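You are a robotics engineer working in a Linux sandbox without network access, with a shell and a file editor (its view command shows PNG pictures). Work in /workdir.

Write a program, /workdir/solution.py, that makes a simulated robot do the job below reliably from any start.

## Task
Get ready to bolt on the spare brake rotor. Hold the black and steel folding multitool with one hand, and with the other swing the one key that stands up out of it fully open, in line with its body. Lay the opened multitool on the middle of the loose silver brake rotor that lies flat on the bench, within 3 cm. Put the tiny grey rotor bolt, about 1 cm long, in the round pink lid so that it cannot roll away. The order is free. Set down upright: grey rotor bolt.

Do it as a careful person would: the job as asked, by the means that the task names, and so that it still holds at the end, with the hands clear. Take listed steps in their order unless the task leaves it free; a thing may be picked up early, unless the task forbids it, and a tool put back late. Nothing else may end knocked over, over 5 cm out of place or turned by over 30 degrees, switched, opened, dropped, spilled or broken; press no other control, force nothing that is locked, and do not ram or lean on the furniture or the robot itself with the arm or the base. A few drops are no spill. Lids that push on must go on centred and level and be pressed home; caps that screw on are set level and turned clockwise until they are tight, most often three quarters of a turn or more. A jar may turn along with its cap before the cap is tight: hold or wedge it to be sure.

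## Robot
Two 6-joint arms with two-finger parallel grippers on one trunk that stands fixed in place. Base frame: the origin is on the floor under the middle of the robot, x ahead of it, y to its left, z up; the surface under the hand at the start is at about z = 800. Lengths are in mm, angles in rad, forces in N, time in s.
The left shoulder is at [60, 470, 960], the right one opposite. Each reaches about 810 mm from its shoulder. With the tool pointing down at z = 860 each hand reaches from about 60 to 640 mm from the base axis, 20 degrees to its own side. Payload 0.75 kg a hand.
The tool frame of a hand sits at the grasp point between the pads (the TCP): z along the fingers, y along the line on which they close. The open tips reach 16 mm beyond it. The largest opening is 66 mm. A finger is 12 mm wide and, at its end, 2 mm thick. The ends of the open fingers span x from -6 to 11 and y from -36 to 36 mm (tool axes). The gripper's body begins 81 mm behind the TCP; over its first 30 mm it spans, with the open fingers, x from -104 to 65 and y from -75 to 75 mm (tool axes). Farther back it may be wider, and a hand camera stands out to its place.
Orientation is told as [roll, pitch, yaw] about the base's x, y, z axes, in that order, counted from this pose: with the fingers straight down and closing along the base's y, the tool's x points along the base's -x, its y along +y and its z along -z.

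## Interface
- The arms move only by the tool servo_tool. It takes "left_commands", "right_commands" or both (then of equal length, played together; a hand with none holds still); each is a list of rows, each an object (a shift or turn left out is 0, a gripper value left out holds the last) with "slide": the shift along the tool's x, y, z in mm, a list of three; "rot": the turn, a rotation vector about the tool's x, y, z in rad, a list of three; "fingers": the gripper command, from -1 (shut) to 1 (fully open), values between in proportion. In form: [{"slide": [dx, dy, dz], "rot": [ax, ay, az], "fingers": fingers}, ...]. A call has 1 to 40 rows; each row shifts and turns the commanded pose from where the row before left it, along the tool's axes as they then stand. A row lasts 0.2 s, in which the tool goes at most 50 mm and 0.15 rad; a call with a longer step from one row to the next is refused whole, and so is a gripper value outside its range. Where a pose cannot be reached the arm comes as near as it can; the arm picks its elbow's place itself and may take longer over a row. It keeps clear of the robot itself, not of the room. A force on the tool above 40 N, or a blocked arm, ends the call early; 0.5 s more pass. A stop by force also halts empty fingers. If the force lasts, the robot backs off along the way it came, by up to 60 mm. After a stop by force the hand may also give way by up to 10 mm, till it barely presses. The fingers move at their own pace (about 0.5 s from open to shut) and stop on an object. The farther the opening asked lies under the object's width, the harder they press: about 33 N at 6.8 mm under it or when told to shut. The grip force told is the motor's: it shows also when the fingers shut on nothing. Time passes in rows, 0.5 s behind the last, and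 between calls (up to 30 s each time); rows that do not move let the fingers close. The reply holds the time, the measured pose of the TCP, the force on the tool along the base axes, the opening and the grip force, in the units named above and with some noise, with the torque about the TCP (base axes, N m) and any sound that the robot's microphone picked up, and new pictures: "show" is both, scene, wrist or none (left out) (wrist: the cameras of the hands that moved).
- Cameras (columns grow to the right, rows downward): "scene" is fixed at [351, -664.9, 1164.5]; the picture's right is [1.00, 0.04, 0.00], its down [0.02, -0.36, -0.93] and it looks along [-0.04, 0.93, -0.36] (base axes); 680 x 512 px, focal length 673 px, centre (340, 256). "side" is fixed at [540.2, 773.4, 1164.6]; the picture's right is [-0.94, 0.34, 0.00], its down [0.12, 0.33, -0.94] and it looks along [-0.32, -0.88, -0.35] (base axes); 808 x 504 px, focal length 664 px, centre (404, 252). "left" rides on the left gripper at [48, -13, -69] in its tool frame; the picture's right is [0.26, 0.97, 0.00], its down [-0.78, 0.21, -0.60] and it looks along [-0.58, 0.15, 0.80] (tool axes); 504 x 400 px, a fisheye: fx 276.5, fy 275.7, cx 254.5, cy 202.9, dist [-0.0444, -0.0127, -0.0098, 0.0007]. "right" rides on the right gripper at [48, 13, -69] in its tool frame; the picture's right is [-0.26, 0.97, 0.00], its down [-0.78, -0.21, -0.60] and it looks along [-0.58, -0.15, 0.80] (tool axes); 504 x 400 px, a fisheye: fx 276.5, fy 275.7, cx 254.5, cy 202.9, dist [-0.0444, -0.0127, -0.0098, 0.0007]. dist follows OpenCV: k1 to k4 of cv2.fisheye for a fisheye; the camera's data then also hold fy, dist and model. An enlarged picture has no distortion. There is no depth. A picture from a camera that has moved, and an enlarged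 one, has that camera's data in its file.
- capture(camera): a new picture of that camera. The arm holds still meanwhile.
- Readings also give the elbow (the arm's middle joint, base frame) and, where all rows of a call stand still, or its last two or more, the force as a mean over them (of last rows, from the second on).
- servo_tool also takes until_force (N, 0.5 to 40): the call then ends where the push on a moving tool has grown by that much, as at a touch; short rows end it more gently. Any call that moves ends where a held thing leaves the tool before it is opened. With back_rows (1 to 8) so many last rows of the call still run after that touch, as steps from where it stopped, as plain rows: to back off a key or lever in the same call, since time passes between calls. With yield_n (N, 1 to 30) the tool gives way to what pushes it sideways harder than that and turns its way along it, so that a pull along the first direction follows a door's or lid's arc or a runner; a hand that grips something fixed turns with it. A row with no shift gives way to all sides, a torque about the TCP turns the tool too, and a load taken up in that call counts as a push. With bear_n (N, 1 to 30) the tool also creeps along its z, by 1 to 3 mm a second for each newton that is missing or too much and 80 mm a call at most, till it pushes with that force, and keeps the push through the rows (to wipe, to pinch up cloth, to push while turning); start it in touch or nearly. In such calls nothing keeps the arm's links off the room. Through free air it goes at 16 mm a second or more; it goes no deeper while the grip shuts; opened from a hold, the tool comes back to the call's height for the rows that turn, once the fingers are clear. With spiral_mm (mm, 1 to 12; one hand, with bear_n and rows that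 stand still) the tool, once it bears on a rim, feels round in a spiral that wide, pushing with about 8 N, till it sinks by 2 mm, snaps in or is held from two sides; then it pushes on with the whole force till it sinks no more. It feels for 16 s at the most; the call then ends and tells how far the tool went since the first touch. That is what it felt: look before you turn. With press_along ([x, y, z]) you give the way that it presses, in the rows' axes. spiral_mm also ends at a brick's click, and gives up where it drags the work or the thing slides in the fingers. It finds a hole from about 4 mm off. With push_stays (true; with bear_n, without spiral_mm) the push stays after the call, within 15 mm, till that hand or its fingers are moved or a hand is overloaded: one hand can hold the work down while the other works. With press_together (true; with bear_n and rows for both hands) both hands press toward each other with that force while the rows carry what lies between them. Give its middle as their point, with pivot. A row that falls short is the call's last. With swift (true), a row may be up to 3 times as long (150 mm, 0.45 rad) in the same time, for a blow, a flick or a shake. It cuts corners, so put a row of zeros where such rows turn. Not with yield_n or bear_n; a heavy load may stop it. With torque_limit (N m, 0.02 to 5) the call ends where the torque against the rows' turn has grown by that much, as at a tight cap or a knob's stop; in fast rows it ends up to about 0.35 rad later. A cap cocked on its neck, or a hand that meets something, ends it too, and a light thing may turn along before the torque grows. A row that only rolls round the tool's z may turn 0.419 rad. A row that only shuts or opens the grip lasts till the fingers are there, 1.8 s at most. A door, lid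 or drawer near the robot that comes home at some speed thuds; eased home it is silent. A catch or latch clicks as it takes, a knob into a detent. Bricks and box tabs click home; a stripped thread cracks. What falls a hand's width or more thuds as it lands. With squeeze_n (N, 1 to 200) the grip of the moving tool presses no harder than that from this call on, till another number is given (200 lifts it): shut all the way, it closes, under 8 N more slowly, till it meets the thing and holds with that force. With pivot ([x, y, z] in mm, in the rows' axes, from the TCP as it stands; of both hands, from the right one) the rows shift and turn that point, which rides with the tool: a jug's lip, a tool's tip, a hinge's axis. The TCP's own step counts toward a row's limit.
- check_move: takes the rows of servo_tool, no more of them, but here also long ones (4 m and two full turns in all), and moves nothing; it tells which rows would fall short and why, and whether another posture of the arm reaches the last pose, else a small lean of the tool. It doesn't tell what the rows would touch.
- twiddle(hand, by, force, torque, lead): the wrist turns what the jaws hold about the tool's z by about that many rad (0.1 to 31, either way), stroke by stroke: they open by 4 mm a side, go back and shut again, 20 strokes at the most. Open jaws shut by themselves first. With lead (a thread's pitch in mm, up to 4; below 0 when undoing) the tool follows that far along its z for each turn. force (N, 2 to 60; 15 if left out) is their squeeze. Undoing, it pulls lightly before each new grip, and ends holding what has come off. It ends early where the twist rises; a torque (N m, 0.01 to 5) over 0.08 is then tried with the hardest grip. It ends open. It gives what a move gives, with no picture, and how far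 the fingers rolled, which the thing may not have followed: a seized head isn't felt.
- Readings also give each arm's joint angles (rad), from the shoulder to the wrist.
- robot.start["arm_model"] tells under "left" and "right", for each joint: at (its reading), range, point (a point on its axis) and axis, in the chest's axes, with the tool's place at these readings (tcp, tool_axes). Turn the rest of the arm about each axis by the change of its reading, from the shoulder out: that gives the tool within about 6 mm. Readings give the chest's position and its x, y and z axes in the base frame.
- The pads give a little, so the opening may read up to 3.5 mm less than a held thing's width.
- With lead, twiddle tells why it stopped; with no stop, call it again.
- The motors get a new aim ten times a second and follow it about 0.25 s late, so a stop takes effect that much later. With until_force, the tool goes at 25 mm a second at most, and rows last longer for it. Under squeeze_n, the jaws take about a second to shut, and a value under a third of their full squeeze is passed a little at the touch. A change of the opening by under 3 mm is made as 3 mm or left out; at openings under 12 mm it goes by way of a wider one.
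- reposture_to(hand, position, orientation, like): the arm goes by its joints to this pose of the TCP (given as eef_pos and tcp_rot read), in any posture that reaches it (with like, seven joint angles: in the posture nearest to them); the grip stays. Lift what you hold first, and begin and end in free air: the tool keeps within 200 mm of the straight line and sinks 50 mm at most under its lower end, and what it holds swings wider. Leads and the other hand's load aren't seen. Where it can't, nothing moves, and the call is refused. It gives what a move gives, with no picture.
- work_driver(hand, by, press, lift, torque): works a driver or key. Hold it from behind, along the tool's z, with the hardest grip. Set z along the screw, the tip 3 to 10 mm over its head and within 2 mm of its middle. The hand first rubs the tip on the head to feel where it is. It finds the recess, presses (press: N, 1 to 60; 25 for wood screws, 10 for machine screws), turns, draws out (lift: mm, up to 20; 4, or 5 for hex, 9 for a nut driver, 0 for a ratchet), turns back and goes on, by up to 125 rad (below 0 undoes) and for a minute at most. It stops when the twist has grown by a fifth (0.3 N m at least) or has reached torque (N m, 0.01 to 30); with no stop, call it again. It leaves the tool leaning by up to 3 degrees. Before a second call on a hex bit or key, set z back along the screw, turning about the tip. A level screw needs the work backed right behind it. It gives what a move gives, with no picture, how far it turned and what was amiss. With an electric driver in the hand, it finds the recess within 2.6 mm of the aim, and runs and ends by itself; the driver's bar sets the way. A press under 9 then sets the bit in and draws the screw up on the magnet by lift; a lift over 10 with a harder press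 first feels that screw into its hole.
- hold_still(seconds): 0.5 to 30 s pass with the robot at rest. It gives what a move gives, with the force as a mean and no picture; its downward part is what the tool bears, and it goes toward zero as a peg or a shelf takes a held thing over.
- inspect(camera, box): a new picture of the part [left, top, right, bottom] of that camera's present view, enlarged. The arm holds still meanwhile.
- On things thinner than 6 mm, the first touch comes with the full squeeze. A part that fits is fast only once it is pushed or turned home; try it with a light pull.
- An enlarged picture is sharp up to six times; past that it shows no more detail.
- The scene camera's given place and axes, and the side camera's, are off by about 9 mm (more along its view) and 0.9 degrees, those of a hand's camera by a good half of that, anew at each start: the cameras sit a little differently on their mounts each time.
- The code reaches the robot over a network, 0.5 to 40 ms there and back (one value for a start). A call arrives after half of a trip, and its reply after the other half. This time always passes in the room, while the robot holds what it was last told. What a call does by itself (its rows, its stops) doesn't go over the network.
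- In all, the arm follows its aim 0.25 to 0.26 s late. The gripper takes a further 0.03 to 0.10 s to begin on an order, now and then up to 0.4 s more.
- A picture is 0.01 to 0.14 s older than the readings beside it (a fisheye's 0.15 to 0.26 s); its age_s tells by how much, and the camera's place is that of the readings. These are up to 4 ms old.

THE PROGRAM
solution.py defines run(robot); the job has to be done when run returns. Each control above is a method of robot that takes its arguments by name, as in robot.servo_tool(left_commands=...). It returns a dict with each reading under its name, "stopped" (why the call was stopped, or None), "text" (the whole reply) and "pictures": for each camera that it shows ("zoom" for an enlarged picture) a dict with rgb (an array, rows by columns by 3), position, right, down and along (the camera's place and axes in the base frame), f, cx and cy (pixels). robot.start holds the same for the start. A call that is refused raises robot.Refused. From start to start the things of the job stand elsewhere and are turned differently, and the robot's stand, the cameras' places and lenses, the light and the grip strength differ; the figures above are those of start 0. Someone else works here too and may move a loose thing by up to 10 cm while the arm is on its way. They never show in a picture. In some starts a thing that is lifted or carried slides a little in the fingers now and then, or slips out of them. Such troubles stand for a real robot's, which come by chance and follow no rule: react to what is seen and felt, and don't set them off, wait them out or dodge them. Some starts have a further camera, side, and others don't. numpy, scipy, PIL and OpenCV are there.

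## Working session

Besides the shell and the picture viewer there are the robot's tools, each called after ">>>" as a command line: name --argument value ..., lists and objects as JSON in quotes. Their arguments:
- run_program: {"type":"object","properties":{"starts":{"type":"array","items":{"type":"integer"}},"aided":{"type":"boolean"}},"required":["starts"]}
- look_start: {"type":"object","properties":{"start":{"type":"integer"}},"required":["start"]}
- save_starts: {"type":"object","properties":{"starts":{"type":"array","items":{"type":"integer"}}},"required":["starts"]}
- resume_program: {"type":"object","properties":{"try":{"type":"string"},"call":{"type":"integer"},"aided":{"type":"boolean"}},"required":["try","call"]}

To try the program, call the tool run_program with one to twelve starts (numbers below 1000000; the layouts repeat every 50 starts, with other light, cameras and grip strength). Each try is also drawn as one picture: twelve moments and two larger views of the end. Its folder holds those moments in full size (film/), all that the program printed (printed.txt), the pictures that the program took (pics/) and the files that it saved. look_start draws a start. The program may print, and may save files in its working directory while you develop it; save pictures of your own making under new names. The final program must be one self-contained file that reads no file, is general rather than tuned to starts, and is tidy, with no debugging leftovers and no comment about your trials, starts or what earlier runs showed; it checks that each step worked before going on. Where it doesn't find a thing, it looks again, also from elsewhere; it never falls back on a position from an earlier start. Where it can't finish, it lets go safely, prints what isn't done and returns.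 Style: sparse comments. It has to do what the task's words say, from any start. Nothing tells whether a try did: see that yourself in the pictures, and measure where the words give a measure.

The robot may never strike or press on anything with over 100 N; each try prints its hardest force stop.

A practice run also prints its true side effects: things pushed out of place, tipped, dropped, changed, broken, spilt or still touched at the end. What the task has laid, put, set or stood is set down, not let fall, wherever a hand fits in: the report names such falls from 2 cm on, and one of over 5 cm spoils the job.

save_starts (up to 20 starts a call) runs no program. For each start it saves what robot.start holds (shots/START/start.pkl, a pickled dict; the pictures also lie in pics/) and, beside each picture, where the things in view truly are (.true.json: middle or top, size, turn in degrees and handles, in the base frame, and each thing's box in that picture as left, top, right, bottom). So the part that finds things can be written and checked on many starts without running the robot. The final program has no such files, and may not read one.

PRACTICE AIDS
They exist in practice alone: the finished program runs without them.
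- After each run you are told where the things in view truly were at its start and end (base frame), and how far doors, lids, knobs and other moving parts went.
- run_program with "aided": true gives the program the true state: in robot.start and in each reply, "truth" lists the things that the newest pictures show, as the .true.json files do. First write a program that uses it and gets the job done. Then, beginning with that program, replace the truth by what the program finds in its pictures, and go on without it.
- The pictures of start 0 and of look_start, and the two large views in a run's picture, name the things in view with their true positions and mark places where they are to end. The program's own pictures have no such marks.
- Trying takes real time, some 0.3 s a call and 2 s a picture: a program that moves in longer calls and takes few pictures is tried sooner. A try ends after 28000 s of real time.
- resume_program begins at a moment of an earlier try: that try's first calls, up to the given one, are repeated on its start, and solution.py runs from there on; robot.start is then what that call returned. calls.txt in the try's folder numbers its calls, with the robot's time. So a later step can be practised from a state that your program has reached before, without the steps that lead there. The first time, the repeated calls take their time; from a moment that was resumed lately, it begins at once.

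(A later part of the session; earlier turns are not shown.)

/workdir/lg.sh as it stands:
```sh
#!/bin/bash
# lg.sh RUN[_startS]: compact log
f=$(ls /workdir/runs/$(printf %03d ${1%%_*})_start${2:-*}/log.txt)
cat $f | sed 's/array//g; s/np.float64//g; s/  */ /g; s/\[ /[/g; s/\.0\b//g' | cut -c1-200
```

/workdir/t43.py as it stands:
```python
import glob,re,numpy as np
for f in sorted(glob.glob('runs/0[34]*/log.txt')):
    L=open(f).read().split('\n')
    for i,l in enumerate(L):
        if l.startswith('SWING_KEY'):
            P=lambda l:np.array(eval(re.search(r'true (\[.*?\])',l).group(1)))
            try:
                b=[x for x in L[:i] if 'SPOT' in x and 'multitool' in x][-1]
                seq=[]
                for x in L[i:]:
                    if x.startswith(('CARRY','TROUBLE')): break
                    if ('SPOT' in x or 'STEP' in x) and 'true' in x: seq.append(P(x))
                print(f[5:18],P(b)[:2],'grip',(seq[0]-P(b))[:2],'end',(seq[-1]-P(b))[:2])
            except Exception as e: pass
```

```bash
cd /workdir && F='s/(the readings.*//; s/ err \[[^]]*\] \[[^]]*\] lag.*//; s/(//g; s/)//g; s/ tilt 0//; s/behind \[[^]]*\]//; s/the force on the tool passed its limit at/F/'; for a in "48 240" "49 305" "49 340" "49 390"; do echo "== $a"; ./lg.sh $a | grep -e TROUBLE -e '^MOVED pink' -e '^DRAG' -e 'plan_shift' -e '^TAKE' -e '^STROKE' | sed "$F" | cut -c1-130; done; for a in "48 240" "49 305"; do echo "== $a"; ./lg.sh $a | grep -v -e search -e ' fit v' | grep -B3 -A1 'TEXT.*40 N' | sed "$F" | cut -c1-130; done; python3 t43.py | grep -e 048 -e 049
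```

```text
== 48 240
DRAG #38 t333 [531.3 -18.6 807. ]
TAKE #73 t400 left multitool [550. -14.5 807. ] 
STROKE #88 t424 [550.6 -12.9 807. ] key_fork 2.18 3.25 0.16
TROUBLE the left arm stopped in row 3 left hand: F 40 N 
TAKE #157 t533 left multitool [553.6 -12.6 807. ] 
TROUBLE the left arm stopped in row 3 left hand: F 40 N 
TAKE #198 t600 left multitool [556.5 -10.9 807. ] 
TROUBLE the left arm stopped in row 3 left hand: F 40 N 
 -> plan_shift ['right', [4, 2.97, 0.7], [320., 125., 807.], -90]
TAKE #250 t675 right multitool [557.3 -10.5 807. ] 
TAKE #290 t744 left multitool [323. 129.8 807. ] 
== 49 305
TROUBLE the bolt is no longer where it was w 65.9 25.9
TAKE #62 t83 right bolt [450.9 -181.7 804.3] 
 -> plan_shift ['left', [-12, 0.35, 0.82], [530., 5., 807.], -90]
TAKE #123 t183 left multitool [556.8 11.6 807. ] 
TAKE #159 t244 left multitool [532.2 0.6 807. ] 
STROKE #169 t262 [532.5 0.3 807. ] key_cross 1.26 2.27 0.21
STROKE #195 t298 [534.7 -1. 806.9] key_fork 2.29 3.25 0.16
TROUBLE the left arm stopped in row 8 left hand: the held thing left the tool; the commanded pose is now the measured one w 0 65.9
TAKE #250 t389 left multitool [524.6 37.1 807. ] 
STROKE #265 t414 [527.5 38.3 807. ] key_fork 3.02 3.25 0.16
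TROUBLE the right arm stopped in row 3 right hand: F 40 N 
TROUBLE the right arm stopped in row 6 right hand: F 40 N 
TAKE #311 t491 left multitool [525.5 38. 807. ] 
== 49 340
TAKE #42 t69 right bolt [601.9 -97.5 808.6] 
 -> plan_shift ['left', [-12, 0.35, 0.7], [320., 125., 807.], -90]
TAKE #95 t156 left multitool [576.8 8.3 807. ] 
TROUBLE the left arm stopped in row 7 left hand: the held thing left the tool; the commanded pose is now the measured one w 0 65.9
 -> plan_shift ['left', [-12, 0, 0.7], [320., 125., 807.], -90]
TAKE #124 t206 left multitool [581.2 8.7 807. ] 
TROUBLE the left arm stopped in row 9 left hand: the held thing left the tool; the commanded pose is now the measured one w 0 65.9
 -> plan_shift ['left', [-12, 0, 0.7], [320., 125., 807.], -90]
TAKE #152 t257 left multitool [567.5 75.6 807. ] 
TAKE #189 t319 left multitool [323.3 122.4 807. ] 
STROKE #199 t337 [322.6 122.3 807. ] key_cross 1.15 2.27 0.21
STROKE #224 t372 [324.1 122.6 807. ] key_fork 2.27 3.25 0.16
== 49 390
TAKE #42 t69 right bolt [601.4 -97.1 808.6] 
 -> plan_shift ['left', [-12, 0.49, 0.7], [320., 125., 807.], -90]
TAKE #98 t160 left multitool [580.5 10.4 807. ] 
TAKE #131 t222 left multitool [321.7 123. 807. ] 
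STROKE #141 t240 [319. 119.1 807. ] key_cross 1.22 2.27 0.21
STROKE #165 t273 [319.2 118.6 807.2] key_fork 2.18 3.25 0.16
TROUBLE the left arm stopped in row 9 left hand: the held thing left the tool; the commanded pose is now the measured one w 0 65.9
TAKE #217 t360 left multitool [322.4 126.2 807. ] 
STROKE #232 t386 [318.6 123.6 807. ] key_fork 3.02 3.25 0.16
== 48 240
 HELD v41 [0.73, 0.74, 0.73, 0.3, 0.42] change [-0.6 0.3 2.4] [-0.9 -6.9 0.3] [-17.2 -0. 13.3] at [551.7 -11.9 807.8] -94 1.2 true
CARRY #108 t456 left [420.3 281.1 807.1]
 #109 l t458 n8 at [553.3 11.4 819.2] err [6.5 -0.1 4.8] F [26 -17 -5] w 38.6
 TEXT ['stopped in row 3 left hand: F 40 N 
 #110 l t459 n3 at [553.1 10.5 827.2] err [0.6 -0.1 -0.6] F [-25 17 0] w 38.6
--
 #158 l t535 n7 at [555.9 10. 803.7] err [1. 0.9 0.1] F [30 -18 -1] w 38.6
CARRY #158 t535 left [420.9 281.5 805.9]
 #159 l t537 n8 at [555.2 10.7 821.9] err [2.7 -0.8 1.8] F [20 -13 -2] w 38.6
 TEXT ['stopped in row 3 left hand: F 40 N 
 #160 l t538 n25 at [553.3 14.7 829.6] err [-197.3 137.1 176. ] F [-29 20 2] w 38.6
--
CARRY #199 t603 left [420.3 282.7 805.9]
 #200 l t605 n8 at [558.4 14.3 819.5] err [4.9 -0.9 3.1] F [10 -8 -3] w 38.6
 #201 l t606 n3 at [558.6 13.6 818.5] err [5. -0.6 4.3] F [20 -14 -4] w 38.6
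 TEXT ['stopped in row 3 left hand: F 40 N 
 #202 l t607 n3 at [558.5 13.4 822.7] err [2. -0.6 1.3] F [-26 16 -1] w 38.6
--
 #216 l t624 n3 at [559.1 13.3 804.1] err [-2.8 0.7 -2.9] F [6 -4 -4] w 38.6
 #217 l t626 n3 at [560. 12.5 803.7] err [-4. 1.7 -3.2] F [27 -16 -4] w 38.6
 #218 l t628 n4 at [560. 12.5 804. ] err [-4.2 1.7 -3.4] F [17 -10 -5] w 49.9
 TEXT ['stopped in row 3 left hand: F 40 N 
 #219 l t629 n9 at [562.3 14.3 820.8] err [-9.8 2.3 102.5] F [-30 20 2] w 49.9
== 49 305
 #268 r t419 n5 at [534. -39.4 807.7] err [0.8 1.2 -4.8] F [23 21 10] w 18.7
 STEP  push [0.6 -0.4 -10.6] true [533, 44, 807] yaw -87 key 180 Fl [0 -2 10]
 #269 r t420 n3 at [534.3 -39.4 808.5] err [-0.3 0.3 -0.7] F [-3 -2 -2] w 18
 TEXT ['stopped in row 3 right hand: F 40 N 
 #270 r t421 n7 at [534.2 -41.3 821.3] err [-0.1 1.8 12.2] F [-29 -23 0] w 18
TROUBLE the right arm stopped in row 3 right hand: F 40 N 
RECOVER #270 t421
 #271 r t422 n4 at [535.3 -40.8 821.6] err [-0.9 2.7 12. ] F [-30 -24 -1] w 33.8
 TEXT ['stopped in row 3 right hand: F 40 N 
 #272 r t423 n7 at [536.4 -42.2 847.2] err [-0.7 6.4 46.4] F [-30 -23 -2] w 33.8
--
 #275 l t428 n9 at [522.8 135.8 902.1] err [-9.1 3.1 -8. ] F [11 -4 0] w 48.6
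 #276 l t433 n22 at [277.6 409.9 1000.9] err [2.4 0.9 -0.9] F [-1 0 -4] w 65.5
MULTITOOL_STEP #277 t434
 TEXT ['stopped in row 6 right hand: F 40 N 
 #278 r t436 n6 at [531.2 -55.8 888. ] err [-0.2 -1.7 1.6] F [11 10 4] w 33.8
TROUBLE the right arm stopped in row 6 right hand: F 40 N 
RECOVER #278 t436
 #279 r t438 n4 at [530.6 -56.1 885.1] err [0.2 -2.9 4.2] F [21 16 3] w 44.6
 TEXT ['stopped in row 3 right hand: F 40 N 
 #280 r t438 n24 at [529.2 -59.8 898.6] err [-249.2 349. 101.4] F [-26 -21 -3] w 65.5
048_start240/ [545.  -7.] grip [1. 0.] end [2. 3.]
049_start305/ [540.   7.] grip [1. 0.] end [-1. -1.]
049_start305/ [532.  43.] grip [1. 0.] end [1. 1.]
049_start314/ [338. 123.] grip [ 1. -1.] end [ 8. -2.]
049_start334/ [318. 116.] grip [ 0. -1.] end [ 3. -1.]
049_start340/ [315. 127.] grip [-1.  0.] end [3. 1.]
049_start390/ [311. 124.] grip [ 0. -1.] end [1. 0.]
049_start390/ [311. 127.] grip [0. 1.] end [1. 1.]
```

```bash
cd /workdir && cat build.sh && wc -l src/*.py solution.py && grep -n "def " src/d_job.py
```

```text
#!/bin/bash
cd /workdir/src; cat $(for n in "$@"; do echo $n.py; done) > ../solution.py; python3 -m py_compile ../solution.py
    82 src/a_geom.py
   292 src/b_view.py
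   291 src/c_arm.py
     1 src/cheat.py
   630 src/d_job.py
    21 src/e1.py
    21 src/e10.py
    27 src/e11.py
    24 src/e12.py
    23 src/e2.py
    27 src/e3.py
    21 src/e4.py
    26 src/e5.py
    24 src/e6.py
    12 src/e7.py
    96 src/e8.py
    22 src/e9.py
     1 src/nobolt.py
    85 src/x_arm.py
    44 src/x_base.py
    18 src/x_kin.py
   139 src/z_spy.py
    37 src/z_stress.py
  1434 solution.py
  3398 total
8:    def __init__(self, robot):
12:    def survey(self, view):
30:    def floor(self, thing, point):
38:    def spot(self, arm, thing, guess, radius, last=None):
64:    def settle(self, view, thing, rest, slack, hidden, ground):
78:    def laid(self, arm, thing, seen, rest):
88:    def track(self, arm):
101:    def in_the_way(self, arm):
110:    def view_point(self, arm, thing, point):
114:    def find(self, arm, thing):
128:    def follow_up(self, arm, thing, radius=12):
134:    def key(self, arm):
143:    def align(self, arm):
156:    def agree(self, arm, thing):
164:    def gap(self, points, skip=(), solid=False):
174:    def crowding(self, hand, opening, skip=(), load=np.zeros((0, 3))):
182:    def cost(self, arm, hand, *surroundings):
195:def body_grip(body, along=-22.0, yaw=0.0, tilt=HOLD_TILT):
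199:def key_cross(body, angle, gap=0.0):
206:def key_fork(body, angle, gap=0.0):
213:def bolt_grip(bolt, yaw, tilt, clearance=1.0):
222:    def __init__(self, robot):
229:    def use(self, arm):
236:    def close_in(self, arm, thing, grip_for, opening, stages):
245:    def take(self, arm, thing, pose, least, most):
254:    def check_hold(self, arm):
264:    def carry(self, arm, goal):
266:        def raised(hand):
269:        def route(aside, rise):
273:        def cost(aside, rise):
287:    def put_down(self, arm, goal):
291:    def release(self, arm):
297:    def recover(self):
306:    def lower_load(self, arm):
317:    def lid_spot(self, arm):
322:    def bolt_rest(self, arm, held):
338:    def bolt_grips(self, arm, bolt, skews=(0,)):
354:    def standing_grip(self, arm, bolt, grips):
359:    def stand_cost(self, arm, bolt):
362:    def plan_bolt(self, arm, bolt):
365:        def steep(grips):
378:    def bolt_step(self, act):
403:    def bolt_goal(self, arm, tilt):
416:    def work_cost(self, body):
426:    def work_places(self):
431:    def body_grips(self, body, opening, rise=0.0):
439:    def plan_shift(self, body, grips, places):
453:    def take_body(self, arm, *grip):
458:    def drag(self, body):
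460:        def on_top(pose):
470:    def shift(self, body, places):
482:    def level_goal(self, arm, place):
489:    def fully_open(self, angle):
493:    def see_key(self, arm):
511:    def stroke(self, body, push, angle, end, step):
530:    def swing_key(self):
559:    def rotor_place(self, arm):
560:        def cost(place):
569:    def multitool_step(self, act):
600:    def persist(self, step):
613:    def run(self):
629:def run(robot):
```

```bash
cd /workdir && cat src/d_job.py | head -520
```

```text
# ---------------------------------------------------------------- finding things

class Bench:
    """Knows where the things were last seen, and looks for them."""

    def __init__(self, robot):
        self.known, self.leads, self.key_seen, self.troubles = {}, {}, False, 0
        self.survey(View(robot.start["pictures"]["scene"]))

    def survey(self, view):
        tiles = [on_bench([x, y]) for x in (300, 440, 580) for y in np.arange(-420, 430, 140)]
        tiles = [tile for tile in tiles if view.inside(view.project(tile), -60)]
        for thing in (LID, ROTOR, MULTITOOL, BOLT):
            rests = thing.rests[:1] if thing is BOLT else thing.rests
            found = [f for tile in tiles for f in search(view, thing.parts, rests, tile, 75, 1.7 * thing.cell, count=2)]
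            poses = []
            for score, pose in sorted(found, key=lambda f: -f[0]):
                if score > 0.2 and all(apart(pose.p, other.p) > max(thing.radius, 50) for other in poses):
                    poses.append(pose)
            if poses and thing is LID:
                pose, share = fit(view, LID.parts, poses[0], [50, 50, 30, .03, .03, .001], 16)
                if share > 0.5:
                    view.camera, poses[0] = levelled(pose) @ view.camera, levelled(pose) @ pose
            self.leads[thing] = [pose.p for pose in poses[1:5]]
            if poses:
                self.known[thing] = poses[0]

    def floor(self, thing, point):
        """What the thing lies on at that point, and the height of that."""
        for under, stuff in ((LID, LID_FLOOR), (ROTOR, WOOD)):
            if thing in (BOLT, MULTITOOL) and under in self.known:
                if apart(point, self.known[under].p) < under.radius - 4:
                    return stuff, BENCH + 2
        return WOOD, BENCH

    def spot(self, arm, thing, guess, radius, last=None):
        """The thing's pose, if the arm's camera now shows it within radius of guess. last: how it lay just before."""
        ground, height = self.floor(thing, guess)
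        centre, hidden = np.append(guess[:2], height), self.in_the_way(arm)
        wide = arm.look(centre, thing.radius + radius)
        cell = max(thing.cell, min(2 * thing.cell, 0.8 / wide.scale(centre)))
        lifts = [0] if thing is BOLT else [0, -4, 4] if arm.aligned else [0, -7, 7, -14, 14]
        found = [(score, rest, lift) for lift in lifts for score, rest in
                 search(wide, thing.parts, thing.rests, centre + lift * UP, radius, cell, hidden, 4, ground)]
        if last and len(thing.rests) > 1:
            same = search(wide, thing.parts, [last.moved(-centre)], centre, min(radius, 12), cell, hidden, 1, ground)
            found += [(score + 0.3, rest, 0) for score, rest in same]
        for score, rest, lift in sorted(found, key=lambda f: -f[0])[:4]:
            if score < (0.25 if thing is BOLT else 0.15):
                break
            if thing is BOLT and radius > 50:  # too small in this picture to tell how it lies
                if self.spot(arm, thing, rest.p, 4):
                    return self.known[thing]
                continue
            view = arm.look(rest.p, thing.radius + 8) if radius > thing.radius / 2 else wide
            slack = view.scale(rest.p) * (cell + 0.05 * thing.radius + 0.5)
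            pose, share = self.settle(view, thing, rest, slack, hidden, ground)
            if share > {BOLT: max(1.05 - score, 0.3), MULTITOOL: 0.45}.get(thing, 0.55):
                self.known[thing] = self.laid(arm, thing, view.camera.inverse() @ pose, rest.moved(-lift * UP))
                return self.known[thing]

    def settle(self, view, thing, rest, slack, hidden, ground):
        """The best fit near rest. The multitool looks much the same from both ends; its keys tell which is which."""
        if thing is not MULTITOOL:
            return fit(view, thing.parts, rest, thing.freedom, slack, hidden, ground)
        fits = [fit(view, thing.parts, rest @ flat([0, aside, 0], yaw), thing.freedom, slack, hidden)
                for aside in (0, -4.5, 4.5) for yaw in (0, -0.07, 0.07)]
        fits.sort(key=lambda found: -found[1])
        ends = [fit(view, thing.parts, pose @ flat(0 * UP, end), thing.freedom, 6, hidden)
                for pose, _ in fits[:3] for end in (0, np.pi)]
        last = self.known.get(thing, rest)
        trust = 0.06 if self.key_seen and apart(last.p, rest.p) < 30 else 0
        return ends[np.argmax([share + 0.2 * key_angle(view, pose)[1] + trust * np.cos(pose.yaw - last.yaw)
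                               for pose, share in ends])]

    def laid(self, arm, thing, seen, rest):
        """The pose that the camera sees, put along its ray onto the bench."""
        if thing.wobble and not arm.load:
            arm.learn(seen, rest.p[2], thing.wobble)
        pose, eye = arm.camera @ seen, arm.camera.p
        yaw = bearing(pose.R[:, 2]) - rest.yaw if rest.tilt > 1 else pose.yaw - rest.yaw
        if unit(eye - pose.p)[2] > 0.3:  # a flatter ray tells the distance worse than the thing's size does
            pose.p = eye + (pose.p - eye) * (rest.p[2] - eye[2]) / (pose.p[2] - eye[2])
        return Pose(np.append(pose.p[:2], rest.p[2]), turn(yaw * UP) @ rest.R)

    def track(self, arm):
        """Where the arm's load is, if a close look shows it well. A long thing may have swung round the grip."""
        thing, pose = arm.load, arm.hand @ arm.held
        view = arm.look(pose.p, thing.radius + 8)
        swings = [0, 0.12, -0.12, 0.26, -0.26] if thing is MULTITOOL else [0]
        guesses = [arm.hand @ Pose(R=turn([0, swing, 0])) @ arm.held for swing in swings]
        slack, ground = 2.5 * view.scale(pose.p), self.floor(thing, pose.p)[0]
        seen, share = strongest(fit(view, thing.parts, guess, [2, 2, 2, .1, .1, .1], slack, arm.fingers(), ground)
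                                for guess in guesses)
        if thing is BOLT:  # too small to tell its distance
            seen.p = view.eye + unit(seen.p - view.eye) * norm(pose.p - view.eye)
        return seen if share > 0.45 else pose

    def in_the_way(self, arm):
        """What may hide things from the arm's camera. In two-handed work it looks low across the bench."""
        parts = arm.fingers()
        if arm.load:
            parts.append(((arm.hand @ arm.held)(arm.load.corners), HIDDEN))
        if arm.other.load:
            parts += arm.other.fingers() + [(self.known[LID](LID.corners), HIDDEN)]
        return parts

    def view_point(self, arm, thing, point):
        """Where to look at it from; each trouble turns this another way."""
        return arm.facing(on_bench(point), 190, 0.15 if thing is BOLT else 0.5, 0.5 * np.sin(2 * self.troubles))

    def find(self, arm, thing):
        """Looks where the thing was last seen, then at its other likely places, then all over the bench."""
        last = [self.known[thing].p] if thing in self.known else []
        grid = [on_bench([x, y]) for y in np.arange(-360, 361, 144) for x in (330, 490, 640)]
        grid.sort(key=lambda point: apart(point, (last or [arm.shoulder])[0]))
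        for guess in last + self.leads.pop(thing, []) + grid:
            view_point = self.view_point(arm, thing, guess)
            if arm.strain(view_point) < 1:
                arm.travel(view_point)
                pose = self.spot(arm, thing, guess, 35) or self.spot(arm, thing, guess, 115)
                if pose:
                    return pose
        raise Trouble(f"the {thing.name} is not to be found")

    def follow_up(self, arm, thing, radius=12):
        pose = self.spot(arm, thing, self.known[thing].p, radius, self.known[thing])
        if not pose:
            raise Trouble(f"the {thing.name} is no longer where it was")
        return pose

    def key(self, arm):
        """How far the multitool's key is open, and how clearly the arm's camera now shows that."""
        body = self.spot(arm, MULTITOOL, self.known[MULTITOOL].p, 30, self.known[MULTITOOL])
        if not body:
            return 0.0, 0.0
        angle, clarity = key_angle(arm.look(body(HINGE / 2), 72), body)
        self.key_seen = clarity > 0.55
        return angle, clarity

    def align(self, arm):
        """Learns how the hand truly stands, from several views of a round thing."""
        thing = arm.landmark
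        point = self.known[thing].p if thing in self.known else on_bench([400, arm.shoulder[1] / 2])
        arm.find_own_tips([arm.facing(point, 190, tilt, aside) for aside, tilt in ((0, 0.5), (-0.8, 0.1), (0.8, 0.1))])
        point = self.find(arm, thing).p
        for aside, tilt in ((-1.0, 0.6), (0, 0.75), (1.0, 0.6)):
            arm.travel(arm.facing(point, 165, tilt, aside))
            point = self.follow_up(arm, thing, 35).p
        arm.aligned = True
        if arm.other.aligned:
            self.agree(arm, arm.other.landmark)

    def agree(self, arm, thing):
        """Makes this arm put things where the other one, which saw that thing last, puts them."""
        before = self.known[thing]
        shift = before.p - self.find(arm, thing).p
        if norm(shift) < 35:
            arm.errors[9:] += shift
            self.known.update({thing: before, arm.landmark: self.known[arm.landmark].moved(shift)})

    def gap(self, points, skip=(), solid=False):
        """The least distance of these points from the things on the bench and from the robot's own plate."""
        gaps = [np.maximum(points[:, 0] - 195, points[:, 2] - BENCH - 48)]
        for thing, pose in self.known.items():
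            for middle, inner, outer, height in () if thing in skip else thing.bulk:
                away = apart(points, pose(middle))
                gaps.append(np.maximum(away - outer if solid else np.maximum(away - outer, inner - away),
                                       points[:, 2] - BENCH - height))
        return np.min(gaps)

    def crowding(self, hand, opening, skip=(), load=np.zeros((0, 3))):
        """0 with 15 mm of room round the hand and the points of its load, 1 with 3 mm."""
        fingers = np.vstack([points for d in range(0, 73, 18) for points, _ in finger_parts(opening, d, d + 9, BLACK)])
        housing = hand(HOUSING)
        gap = min(self.gap(hand(fingers), skip), self.gap(np.vstack([housing, load]), skip, solid=True),
                  housing[:, 2].min() - BENCH - 4)
        return max(0, (15 - gap) / 12)

    def cost(self, arm, hand, *surroundings):
        """Under 1 for a pose that the arm holds well and that keeps the hand and its load clear."""
        return max(arm.strain(hand), self.crowding(hand, *surroundings))


# ---------------------------------------------------------------- the job

ROUNDS = 16
GIVE = 3.0  # of the pads
HOLD_TILT = rad(43)
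CROSS, FORK = 40.0, 18.0  # the openings for the key's first and last stretch


def body_grip(body, along=-22.0, yaw=0.0, tilt=HOLD_TILT):
    return Pose(body([along, 0, -2.5]), hand_axes(body.yaw + yaw, tilt))


def key_cross(body, angle, gap=0.0):
    """The flat of one finger across the upright key, that far behind it."""
    axes = turn([0, rad(8), 0]) @ hand_axes(np.pi / 2, rad(48))
    behind = gap + 1 + 9 * abs(np.sin(angle - rad(92)))
    return body @ Pose(HINGE + 41 * key_way(angle), axes) @ Pose([0, behind - CROSS / 2, 12])


def key_fork(body, angle, gap=0.0):
    """The end of one finger on the leaning key, square to its way and that far behind it."""
    lean, way = np.interp(angle, rad([100, 180]), rad([3, 16])), key_way(angle + np.pi / 2)
    axes = turn(rad(27) * way) @ turn([0, lean, 0]) @ hand_axes(np.pi / 2)
    return body @ Pose(HINGE + 39 * key_way(angle) - (2.2 + gap) * way, axes) @ Pose([-0.7, -FORK / 2, 0])


def bolt_grip(bolt, yaw, tilt, clearance=1.0):
    """The head between the fingers' ends, toward their lower corners, which stay that far over the floor."""
    lean = np.sin(tilt)
    height = BOLT_FOOT if bolt.tilt < 1 else BOLT_LYING
    depth = (height - clearance + 4 * lean ** 2 - PAD * abs(lean)) / np.cos(tilt)
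    return Pose(bolt.p, hand_axes(yaw, tilt)) @ Pose([-4 * lean, 0, depth if clearance == 0 else min(depth, 4.5)])


class Job:
    def __init__(self, robot):
        self.left, self.right = Arm(robot, "left", ROTOR), Arm(robot, "right", LID)
        self.left.other, self.right.other = self.right, self.left
        self.bench = Bench(robot)
        self.faults = (Trouble, robot.Refused)
        self.strokes, self.key_home = 0, False

    def use(self, arm):
        """Clears the bench for this arm."""
        arm.other.park()
        if not arm.aligned:
            self.bench.align(arm)
        return arm

    def close_in(self, arm, thing, grip_for, opening, stages):
        """Brings the open fingers near the thing, looking again at each stage."""
        arm.travel(arm.short_of(grip_for(self.bench.known[thing]), stages[0]), opening)
        pose = self.bench.follow_up(arm, thing, 30)
        for distance in stages[1:]:
            arm.go(arm.short_of(grip_for(pose), distance), 12, within=2.5)
            pose = self.bench.follow_up(arm, thing, 8)
        return pose

    def take(self, arm, thing, pose, least, most):
        held = arm.hand.inverse() @ pose
        arm.grip(*np.linspace(arm.width, most, 4)[1:], (least + most) / 2, least, 0, 0)
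        if not least - GIVE < arm.width < most:
            raise Trouble(f"the fingers did not get the {thing.name}")
        if thing is MULTITOOL:  # its flat sides turn to the pads
            held = Pose(R=turn(np.cross(held.R[:, 1], [0, np.sign(held.R[1, 1]), 0]))) @ held
        arm.load, arm.held = thing, Pose(held.p * [1, 0, 1], held.R)

    def check_hold(self, arm):
        """Sees how the load now sits in the fingers."""
        thing = arm.load
        if arm.width < 2:
            raise Trouble(f"the {thing.name} slipped out")
        pose = self.bench.track(arm)
        change = (arm.hand @ arm.held).inverse() @ pose
        if norm(change.p) > 3.5 or norm(turn_of(change.R)[:2 if thing is BOLT else 3]) > 2 * (thing.wobble or 0.09):
            arm.held = arm.hand.inverse() @ pose

    def carry(self, arm, goal):
        """Takes the load, low over the bench and round what stands there, to above the hand's goal."""
        def raised(hand):
            return hand.moved((BENCH + 21 - (hand @ arm.held)(arm.load.corners)[:, 2].min()) * UP)

        def route(aside, rise):
            bow = aside * np.cross(UP, end.p - start.p) / max(apart(end.p, start.p), 1) + rise * UP
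            return [raised(hand).moved(np.sin(np.pi * (k + 1) / len(hands)) * bow) for k, hand in enumerate(hands)]

        def cost(aside, rise):
            poses = route(aside, rise)
            crowding = max(self.bench.crowding(hand, arm.width, [arm.load], (hand @ arm.held)(arm.load.corners[::9]))
                           for hand in poses)
            return max(0.7, *map(arm.strain, poses)) + crowding + abs(aside) / 1000 + rise / 100

        start, end = raised(arm.hand), raised(goal)
        if norm(start.p - arm.hand.p) > 6:
            arm.go(start, 6, within=4)
        hands = arm.path(start, end, 20)
        bows = [(aside, rise) for aside in (0, 40, -40, 80, -80, 120, -120) for rise in (0, 10)]
        arm.follow(route(*min(bows, key=lambda bow: cost(*bow))))
        self.check_hold(arm)

    def put_down(self, arm, goal):
        arm.touch_down(goal)
        self.release(arm)

    def release(self, arm):
        if arm.load:
            self.bench.known[arm.load] = arm.hand @ arm.held
        arm.load = None
        arm.grip(*(arm.width + np.minimum([4, 8, 16, 16], 16 if arm.width < 25 else 10)))

    def recover(self):
        """Sets down whatever is held and gets both hands clear."""
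        for arm in (self.right, self.left):
            for step in (self.lower_load, self.release, Arm.park, Arm.sync):
                try:
                    step(arm)
                except self.faults:
                    pass

    def lower_load(self, arm):
        if arm.load is MULTITOOL and arm.width < 30 and self.bench.troubles < 6:
            self.key_home = False  # a fall may jolt the key back by less than a picture shows
        if arm.load and arm.width > 2:
            pose = arm.hand @ arm.held
            height = pose(arm.load.corners)[:, 2].min() - self.bench.floor(arm.load, pose.p)[1]
            if height > 2:
                arm.touch_down(arm.hand.moved(-height * UP))

    # ------------------------------------------------------------ the bolt

    def lid_spot(self, arm):
        """A place on the lid's floor, from its middle a little toward the arm."""
        lid = self.bench.known[LID].p
        return lid - np.clip(apart(lid, arm.shoulder) - 540, 22, 45) * heading(arm.azimuth(lid)) + 2 * UP

    def bolt_rest(self, arm, held):
        """The best hand pose that stands the bolt in the lid, as (cost, pose)."""
        point, axis = self.lid_spot(arm) + BOLT_FOOT * UP, held.R[:, 2]
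        tilt = np.clip(np.arctan2(-axis[0], -axis[2]), rad(-37), rad(45))
        roll = turn([np.clip(np.arcsin(axis[1]), -0.25, 0.25), 0, 0])
        rests = []
        for aside in rad(np.arange(-150, 151, 15)):
            axes = hand_axes(arm.azimuth(point) + aside, tilt) @ roll.T
            hand = Pose(point - axes @ held.p, axes)
            lean = (hand @ held).tilt / rad(10)
            if lean > 1.2:
                return lean, hand
            cost = max(self.bench.cost(arm, hand.moved(rise * UP), 26, [BOLT]) for rise in (0, 20))
            rests.append((max(cost, lean) + 0.15 * lean + 0.05 * abs(aside), hand))
        return cheapest(rests)

    def bolt_grips(self, arm, bolt, skews=(0,)):
        """Ways to take the bolt, as (cost, yaw, tilt), the easiest first."""
        if bolt.tilt < rad(40):
            yaws, tilts = arm.azimuth(bolt.p) + rad(np.arange(-90, 91, 15)), rad([25, 30, 35, 40, 45, 15, 5])
        else:
            yaws = [bearing(bolt.R[:, 2]) + end + rad(skew) for end in (0, np.pi) for skew in skews]
            tilts = rad([45, 38, 31, 20, 10, 0, -10, -20, -30, -36, 51])
        grips = []
        for yaw in yaws:
            for tilt in tilts:
                hand = bolt_grip(bolt, yaw, tilt)
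                glancing = (tilt - rad(45)) / rad(6)
                cost = max(glancing, *(self.bench.cost(arm, arm.short_of(hand, d), 26, [BOLT]) for d in (0, 20, 50)))
                grips.append((cost + 0.1 * abs(wrap(yaw - arm.azimuth(bolt.p))), yaw, tilt))
        return sorted(grips, key=lambda grip: grip[0])

    def standing_grip(self, arm, bolt, grips):
        """Of these grips, the best for standing the bolt up in the lid, with the cost of both steps."""
        return cheapest((max(cost, self.bolt_rest(arm, bolt_grip(bolt, yaw, tilt).inverse() @ bolt)[0]), yaw, tilt)
                        for cost, yaw, tilt in grips[:20])

    def stand_cost(self, arm, bolt):
        return self.standing_grip(arm, bolt, self.bolt_grips(arm, bolt))[0]

    def plan_bolt(self, arm, bolt):
        """The grip's yaw and tilt: one from which the bolt can be stood up, or else a steep one that can turn it.
        A lying bolt is taken askew only where the arm cannot take it square."""
        def steep(grips):
            return min(grips, key=lambda grip: max(grip[0], 0.7) + 0.4 * abs(grip[2] - 0.1))

        for skews in ((0,), (15, -15), (30, -30), (50, -50), (70, -70, 90)):
            grips = self.bolt_grips(arm, bolt, skews)
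            for cost, yaw, tilt in (self.standing_grip(arm, bolt, grips), steep(grips)):
                if cost <= 1:
                    return yaw, tilt
        cost, yaw, tilt = steep(self.bolt_grips(arm, bolt, range(-75, 91, 15)))
        if cost > 1.6:
            raise Trouble("there is no way to take the bolt")
        return yaw, tilt

    def bolt_step(self, act):
        arm, bench = self.use(self.right), self.bench
        lid = bench.find(arm, LID)
        bolt = bench.find(arm, BOLT)
        done = bolt.tilt < rad(25) and apart(bolt.p, lid.p) < 62
        if done or not act:
            return done
        if self.stand_cost(self.left, bolt) < min(self.stand_cost(arm, bolt) - 0.3, 0.9):
            arm = self.use(self.left)
            bench.find(arm, LID)
            bolt = bench.find(arm, BOLT)
        yaw, tilt = self.plan_bolt(arm, bolt)
        arm.travel(arm.short_of(bolt_grip(bolt, yaw, tilt), 90), 26)
        bolt = bench.follow_up(arm, BOLT, 20)
        yaw, tilt = self.plan_bolt(arm, bolt)
        bolt = self.close_in(arm, BOLT, lambda pose: bolt_grip(pose, yaw, tilt), 26, (50, 20))
        arm.feel_floor(bolt_grip(bolt, yaw, tilt, 0), bench.floor(BOLT, bolt.p)[1])
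        bolt = bench.spot(arm, BOLT, bolt.p, 8, bolt) or bolt  # the hand's shadow may hide it by now
        arm.go(bolt_grip(bolt, yaw, tilt), 8, within=FINE)
        self.take(arm, BOLT, bolt, 5, 14)
        for _ in range(2):
            self.carry(arm, self.bolt_goal(arm, tilt))
            bench.follow_up(arm, LID, 110)
        self.put_down(arm, self.bolt_goal(arm, tilt))

    def bolt_goal(self, arm, tilt):
        """Upright in the lid; failing that, lying there so that the next grip can stand it."""
        cost, hand = self.bolt_rest(arm, arm.held)
        if cost < 1.2:
            return hand
        point = self.lid_spot(arm) + BOLT_LYING * UP
        hands = [Pose(point, hand_axes(yaw, tilt)) @ Pose(-arm.held.p) for yaw in rad(np.arange(0, 360, 15))]
        then = np.minimum([self.stand_cost(arm, hand @ arm.held) for hand in hands], 1.5)
        now = [max(self.bench.cost(arm, hand, 26, [BOLT]), 0.8) for hand in hands]
        return hands[np.argmin(10 * np.array(now) + 2 * then + np.roll(then, 1) + np.roll(then, -1))]

    # ------------------------------------------------------------ the multitool

    def work_cost(self, body):
        """How well both hands can work on a multitool that lies there, with room to yield at its sides."""
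        outline = body(np.vstack([block(np.linspace(-38, 38, 7), (-37, 37), (-7,)),
                                  block((50, 62, 74, 86), (2, 14), (-7,))]))
        cost = self.bench.cost(self.left, body_grip(body), 56, [MULTITOOL], outline)
        pushes = (key_cross, 70, 1.4), (key_cross, 125, 1), (key_fork, 125, 1), (key_fork, 180, 1)
        for push, angle, weight in pushes if cost < 1.5 else ():
            cost = max(cost, weight * self.bench.cost(self.right, push(body, rad(angle)), FORK, [MULTITOOL]))
        return cost

    def work_places(self):
        """The best places for the two-handed work, as (cost, pose)."""
        places = [flat([x, y, BENCH + 7], -np.pi / 2) for x in range(300, 561, 5) for y in range(-100, 141, 15)]
        return sorted(((self.work_cost(place), place) for place in places), key=lambda rated: rated[0])[:80]

    def body_grips(self, body, opening, rise=0.0):
        """Ways to bring a hand's fingers to the body, or so far over it, as (cost, arm, grip), the easiest first."""
        grips = [(self.bench.cost(arm, body_grip(body, along, end + aside, tilt).moved(rise * UP), opening, [MULTITOOL])
                  + abs(aside), arm, (along, end + aside, tilt))
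                 for arm in (self.left, self.right) for end, along in ((0, -12), (np.pi, 4))
                 for aside in rad([0, 10, -10, 20, -20, 28, -28]) for tilt in rad([40, 47, 25, 5])]
        return sorted(grips, key=lambda grip: grip[0])

    def plan_shift(self, body, grips, places):
        """The arm, grip and place that bring the body to one of these places, turned as near to it as they can."""
        plans = []
        for here, arm, (along, yaw, tilt) in grips[:10]:
            end = np.pi * round(yaw / np.pi)
            for work, goal in places:
                twist = wrap(body.yaw - goal.yaw)
                for short in np.linspace(0, twist, 4, endpoint=False) if abs(twist) > 0.5 else [0]:
                    place = flat(goal.p, goal.yaw + short)
                    there = self.bench.cost(arm, body_grip(place, along, end, tilt), 50, [MULTITOOL])
                    rating = np.maximum([here, there, work], 0.25) ** 2 @ [1, 1, 2] + 0.4 * abs(short)
                    plans.append((rating + apart(place.p, body.p) / 2000, arm, (along, yaw, tilt), place))
        return cheapest(plans)[1:]

    def take_body(self, arm, *grip):
        body = self.close_in(arm, MULTITOOL, lambda pose: body_grip(pose, *grip), 58, (110, 45, 15))
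        arm.go(body_grip(body, *grip), 8, within=FINE)
        self.take(arm, MULTITOOL, body, 34, 50)

    def drag(self, body):
        """Makes room for a finger: slides the body off the lid's wall, with the fingers' ends pressed on its top."""
        def on_top(pose):
            return body_grip(pose, *grip).moved(9 * UP)

        _, arm, grip = self.body_grips(body, 26, 9)[0]
        body, lid = self.close_in(self.use(arm), MULTITOOL, on_top, 26, (110, 45)), self.bench.known[LID].p
        way = heading(bearing(body.p - lid)) * np.sign(apart(body.p, lid) - LID.radius)
        arm.touch_down(on_top(body))
        arm.follow(arm.path(arm.hand, arm.hand.moved(18 * way), 4), push=5 * way - 8 * UP)
        arm.relax()

    def shift(self, body, places):
        """Moves the multitool to where both hands reach it."""
        grips = self.body_grips(body, 58)
        if grips[0][0] > 0.8 and self.bench.gap(body(MULTITOOL.corners), [MULTITOOL, ROTOR, BOLT]) < 16:
            return self.drag(body)
        if grips[0][0] > 2:
            raise Trouble("the multitool is out of reach")
        arm, grip, place = self.plan_shift(body, grips, places)
        self.take_body(self.use(arm), *grip)
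        self.carry(arm, place @ arm.held.inverse())
        self.put_down(arm, self.level_goal(arm, place))

    def level_goal(self, arm, place):
        """The hand's pose that lays the body at place, leaning no more than the housing allows."""
        hand = place @ arm.held.inverse()
        if hand(HOUSING)[:, 2].min() < BENCH + 12:
            hand = flat(place.p, place.yaw - (arm.hand @ arm.held).yaw) @ Pose(R=arm.hand.R) @ Pose(-arm.held.p)
        return hand.moved(max(0, place.p[2] - 7 - (hand @ arm.held)(MULTITOOL.corners)[:, 2].min()) * UP)

    def fully_open(self, angle):
        """Pushed to its stop and seen in line; a little less will do for a key that many strokes got no farther."""
        return self.key_home and angle > rad(max(178.4 - 0.5 * self.strokes, 174))

    def see_key(self, arm):
        """The key's angle, seen from its side, and from elsewhere too if it does not show well."""
        body, readings = self.bench.known[MULTITOOL], []
        views = [backed(Pose(body(HINGE), hand_axes(yaw, tilt)), 110) for tilt in (0.55, 0.75, 0.35)
                 for yaw in arm.azimuth(body.p) + rad([0, 15, -15, 30, -30, 45, -45])]
        views.sort(key=lambda hand: 2 * max(arm.strain(hand), 0.5)
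                   - abs(unit((hand @ arm.mount).p - body(HINGE)) @ body.R[:, 1]))
        for _ in range(3):
            arm.travel(views[0])
            readings.append(self.bench.key(arm))
            angle, clarity = strongest(readings)
            views = [hand for hand in views if norm(hand.p - views[0].p) > 35 and arm.strain(hand) < 1]
            if clarity > (0.65 if angle < rad(100) else 0.8) or not views:
                break
        if clarity < 0.55:
            raise Trouble("the key is not to be seen")
        return angle

    def stroke(self, body, push, angle, end, step):
        """Drives the key along its arc, as hard as its hinge asks, and follows the body where its holder yields."""
        arm, holder = self.right, self.left
        force = np.array([5.0, 0, 0])
        for _ in range(20):
            last, angle, before = angle, min(angle + step, end), holder.hand.p
            frame = body.R @ np.transpose([key_way(angle + np.pi / 2), key_way(angle), [0, 1, 0]])
            arm.follow([push(body, a) for a in np.linspace(last, angle, 4)[1:]], push=frame @ force)
            body = body.moved(holder.hand.p - before)
            behind = (push(body, angle).p - arm.hand.p) @ frame
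```

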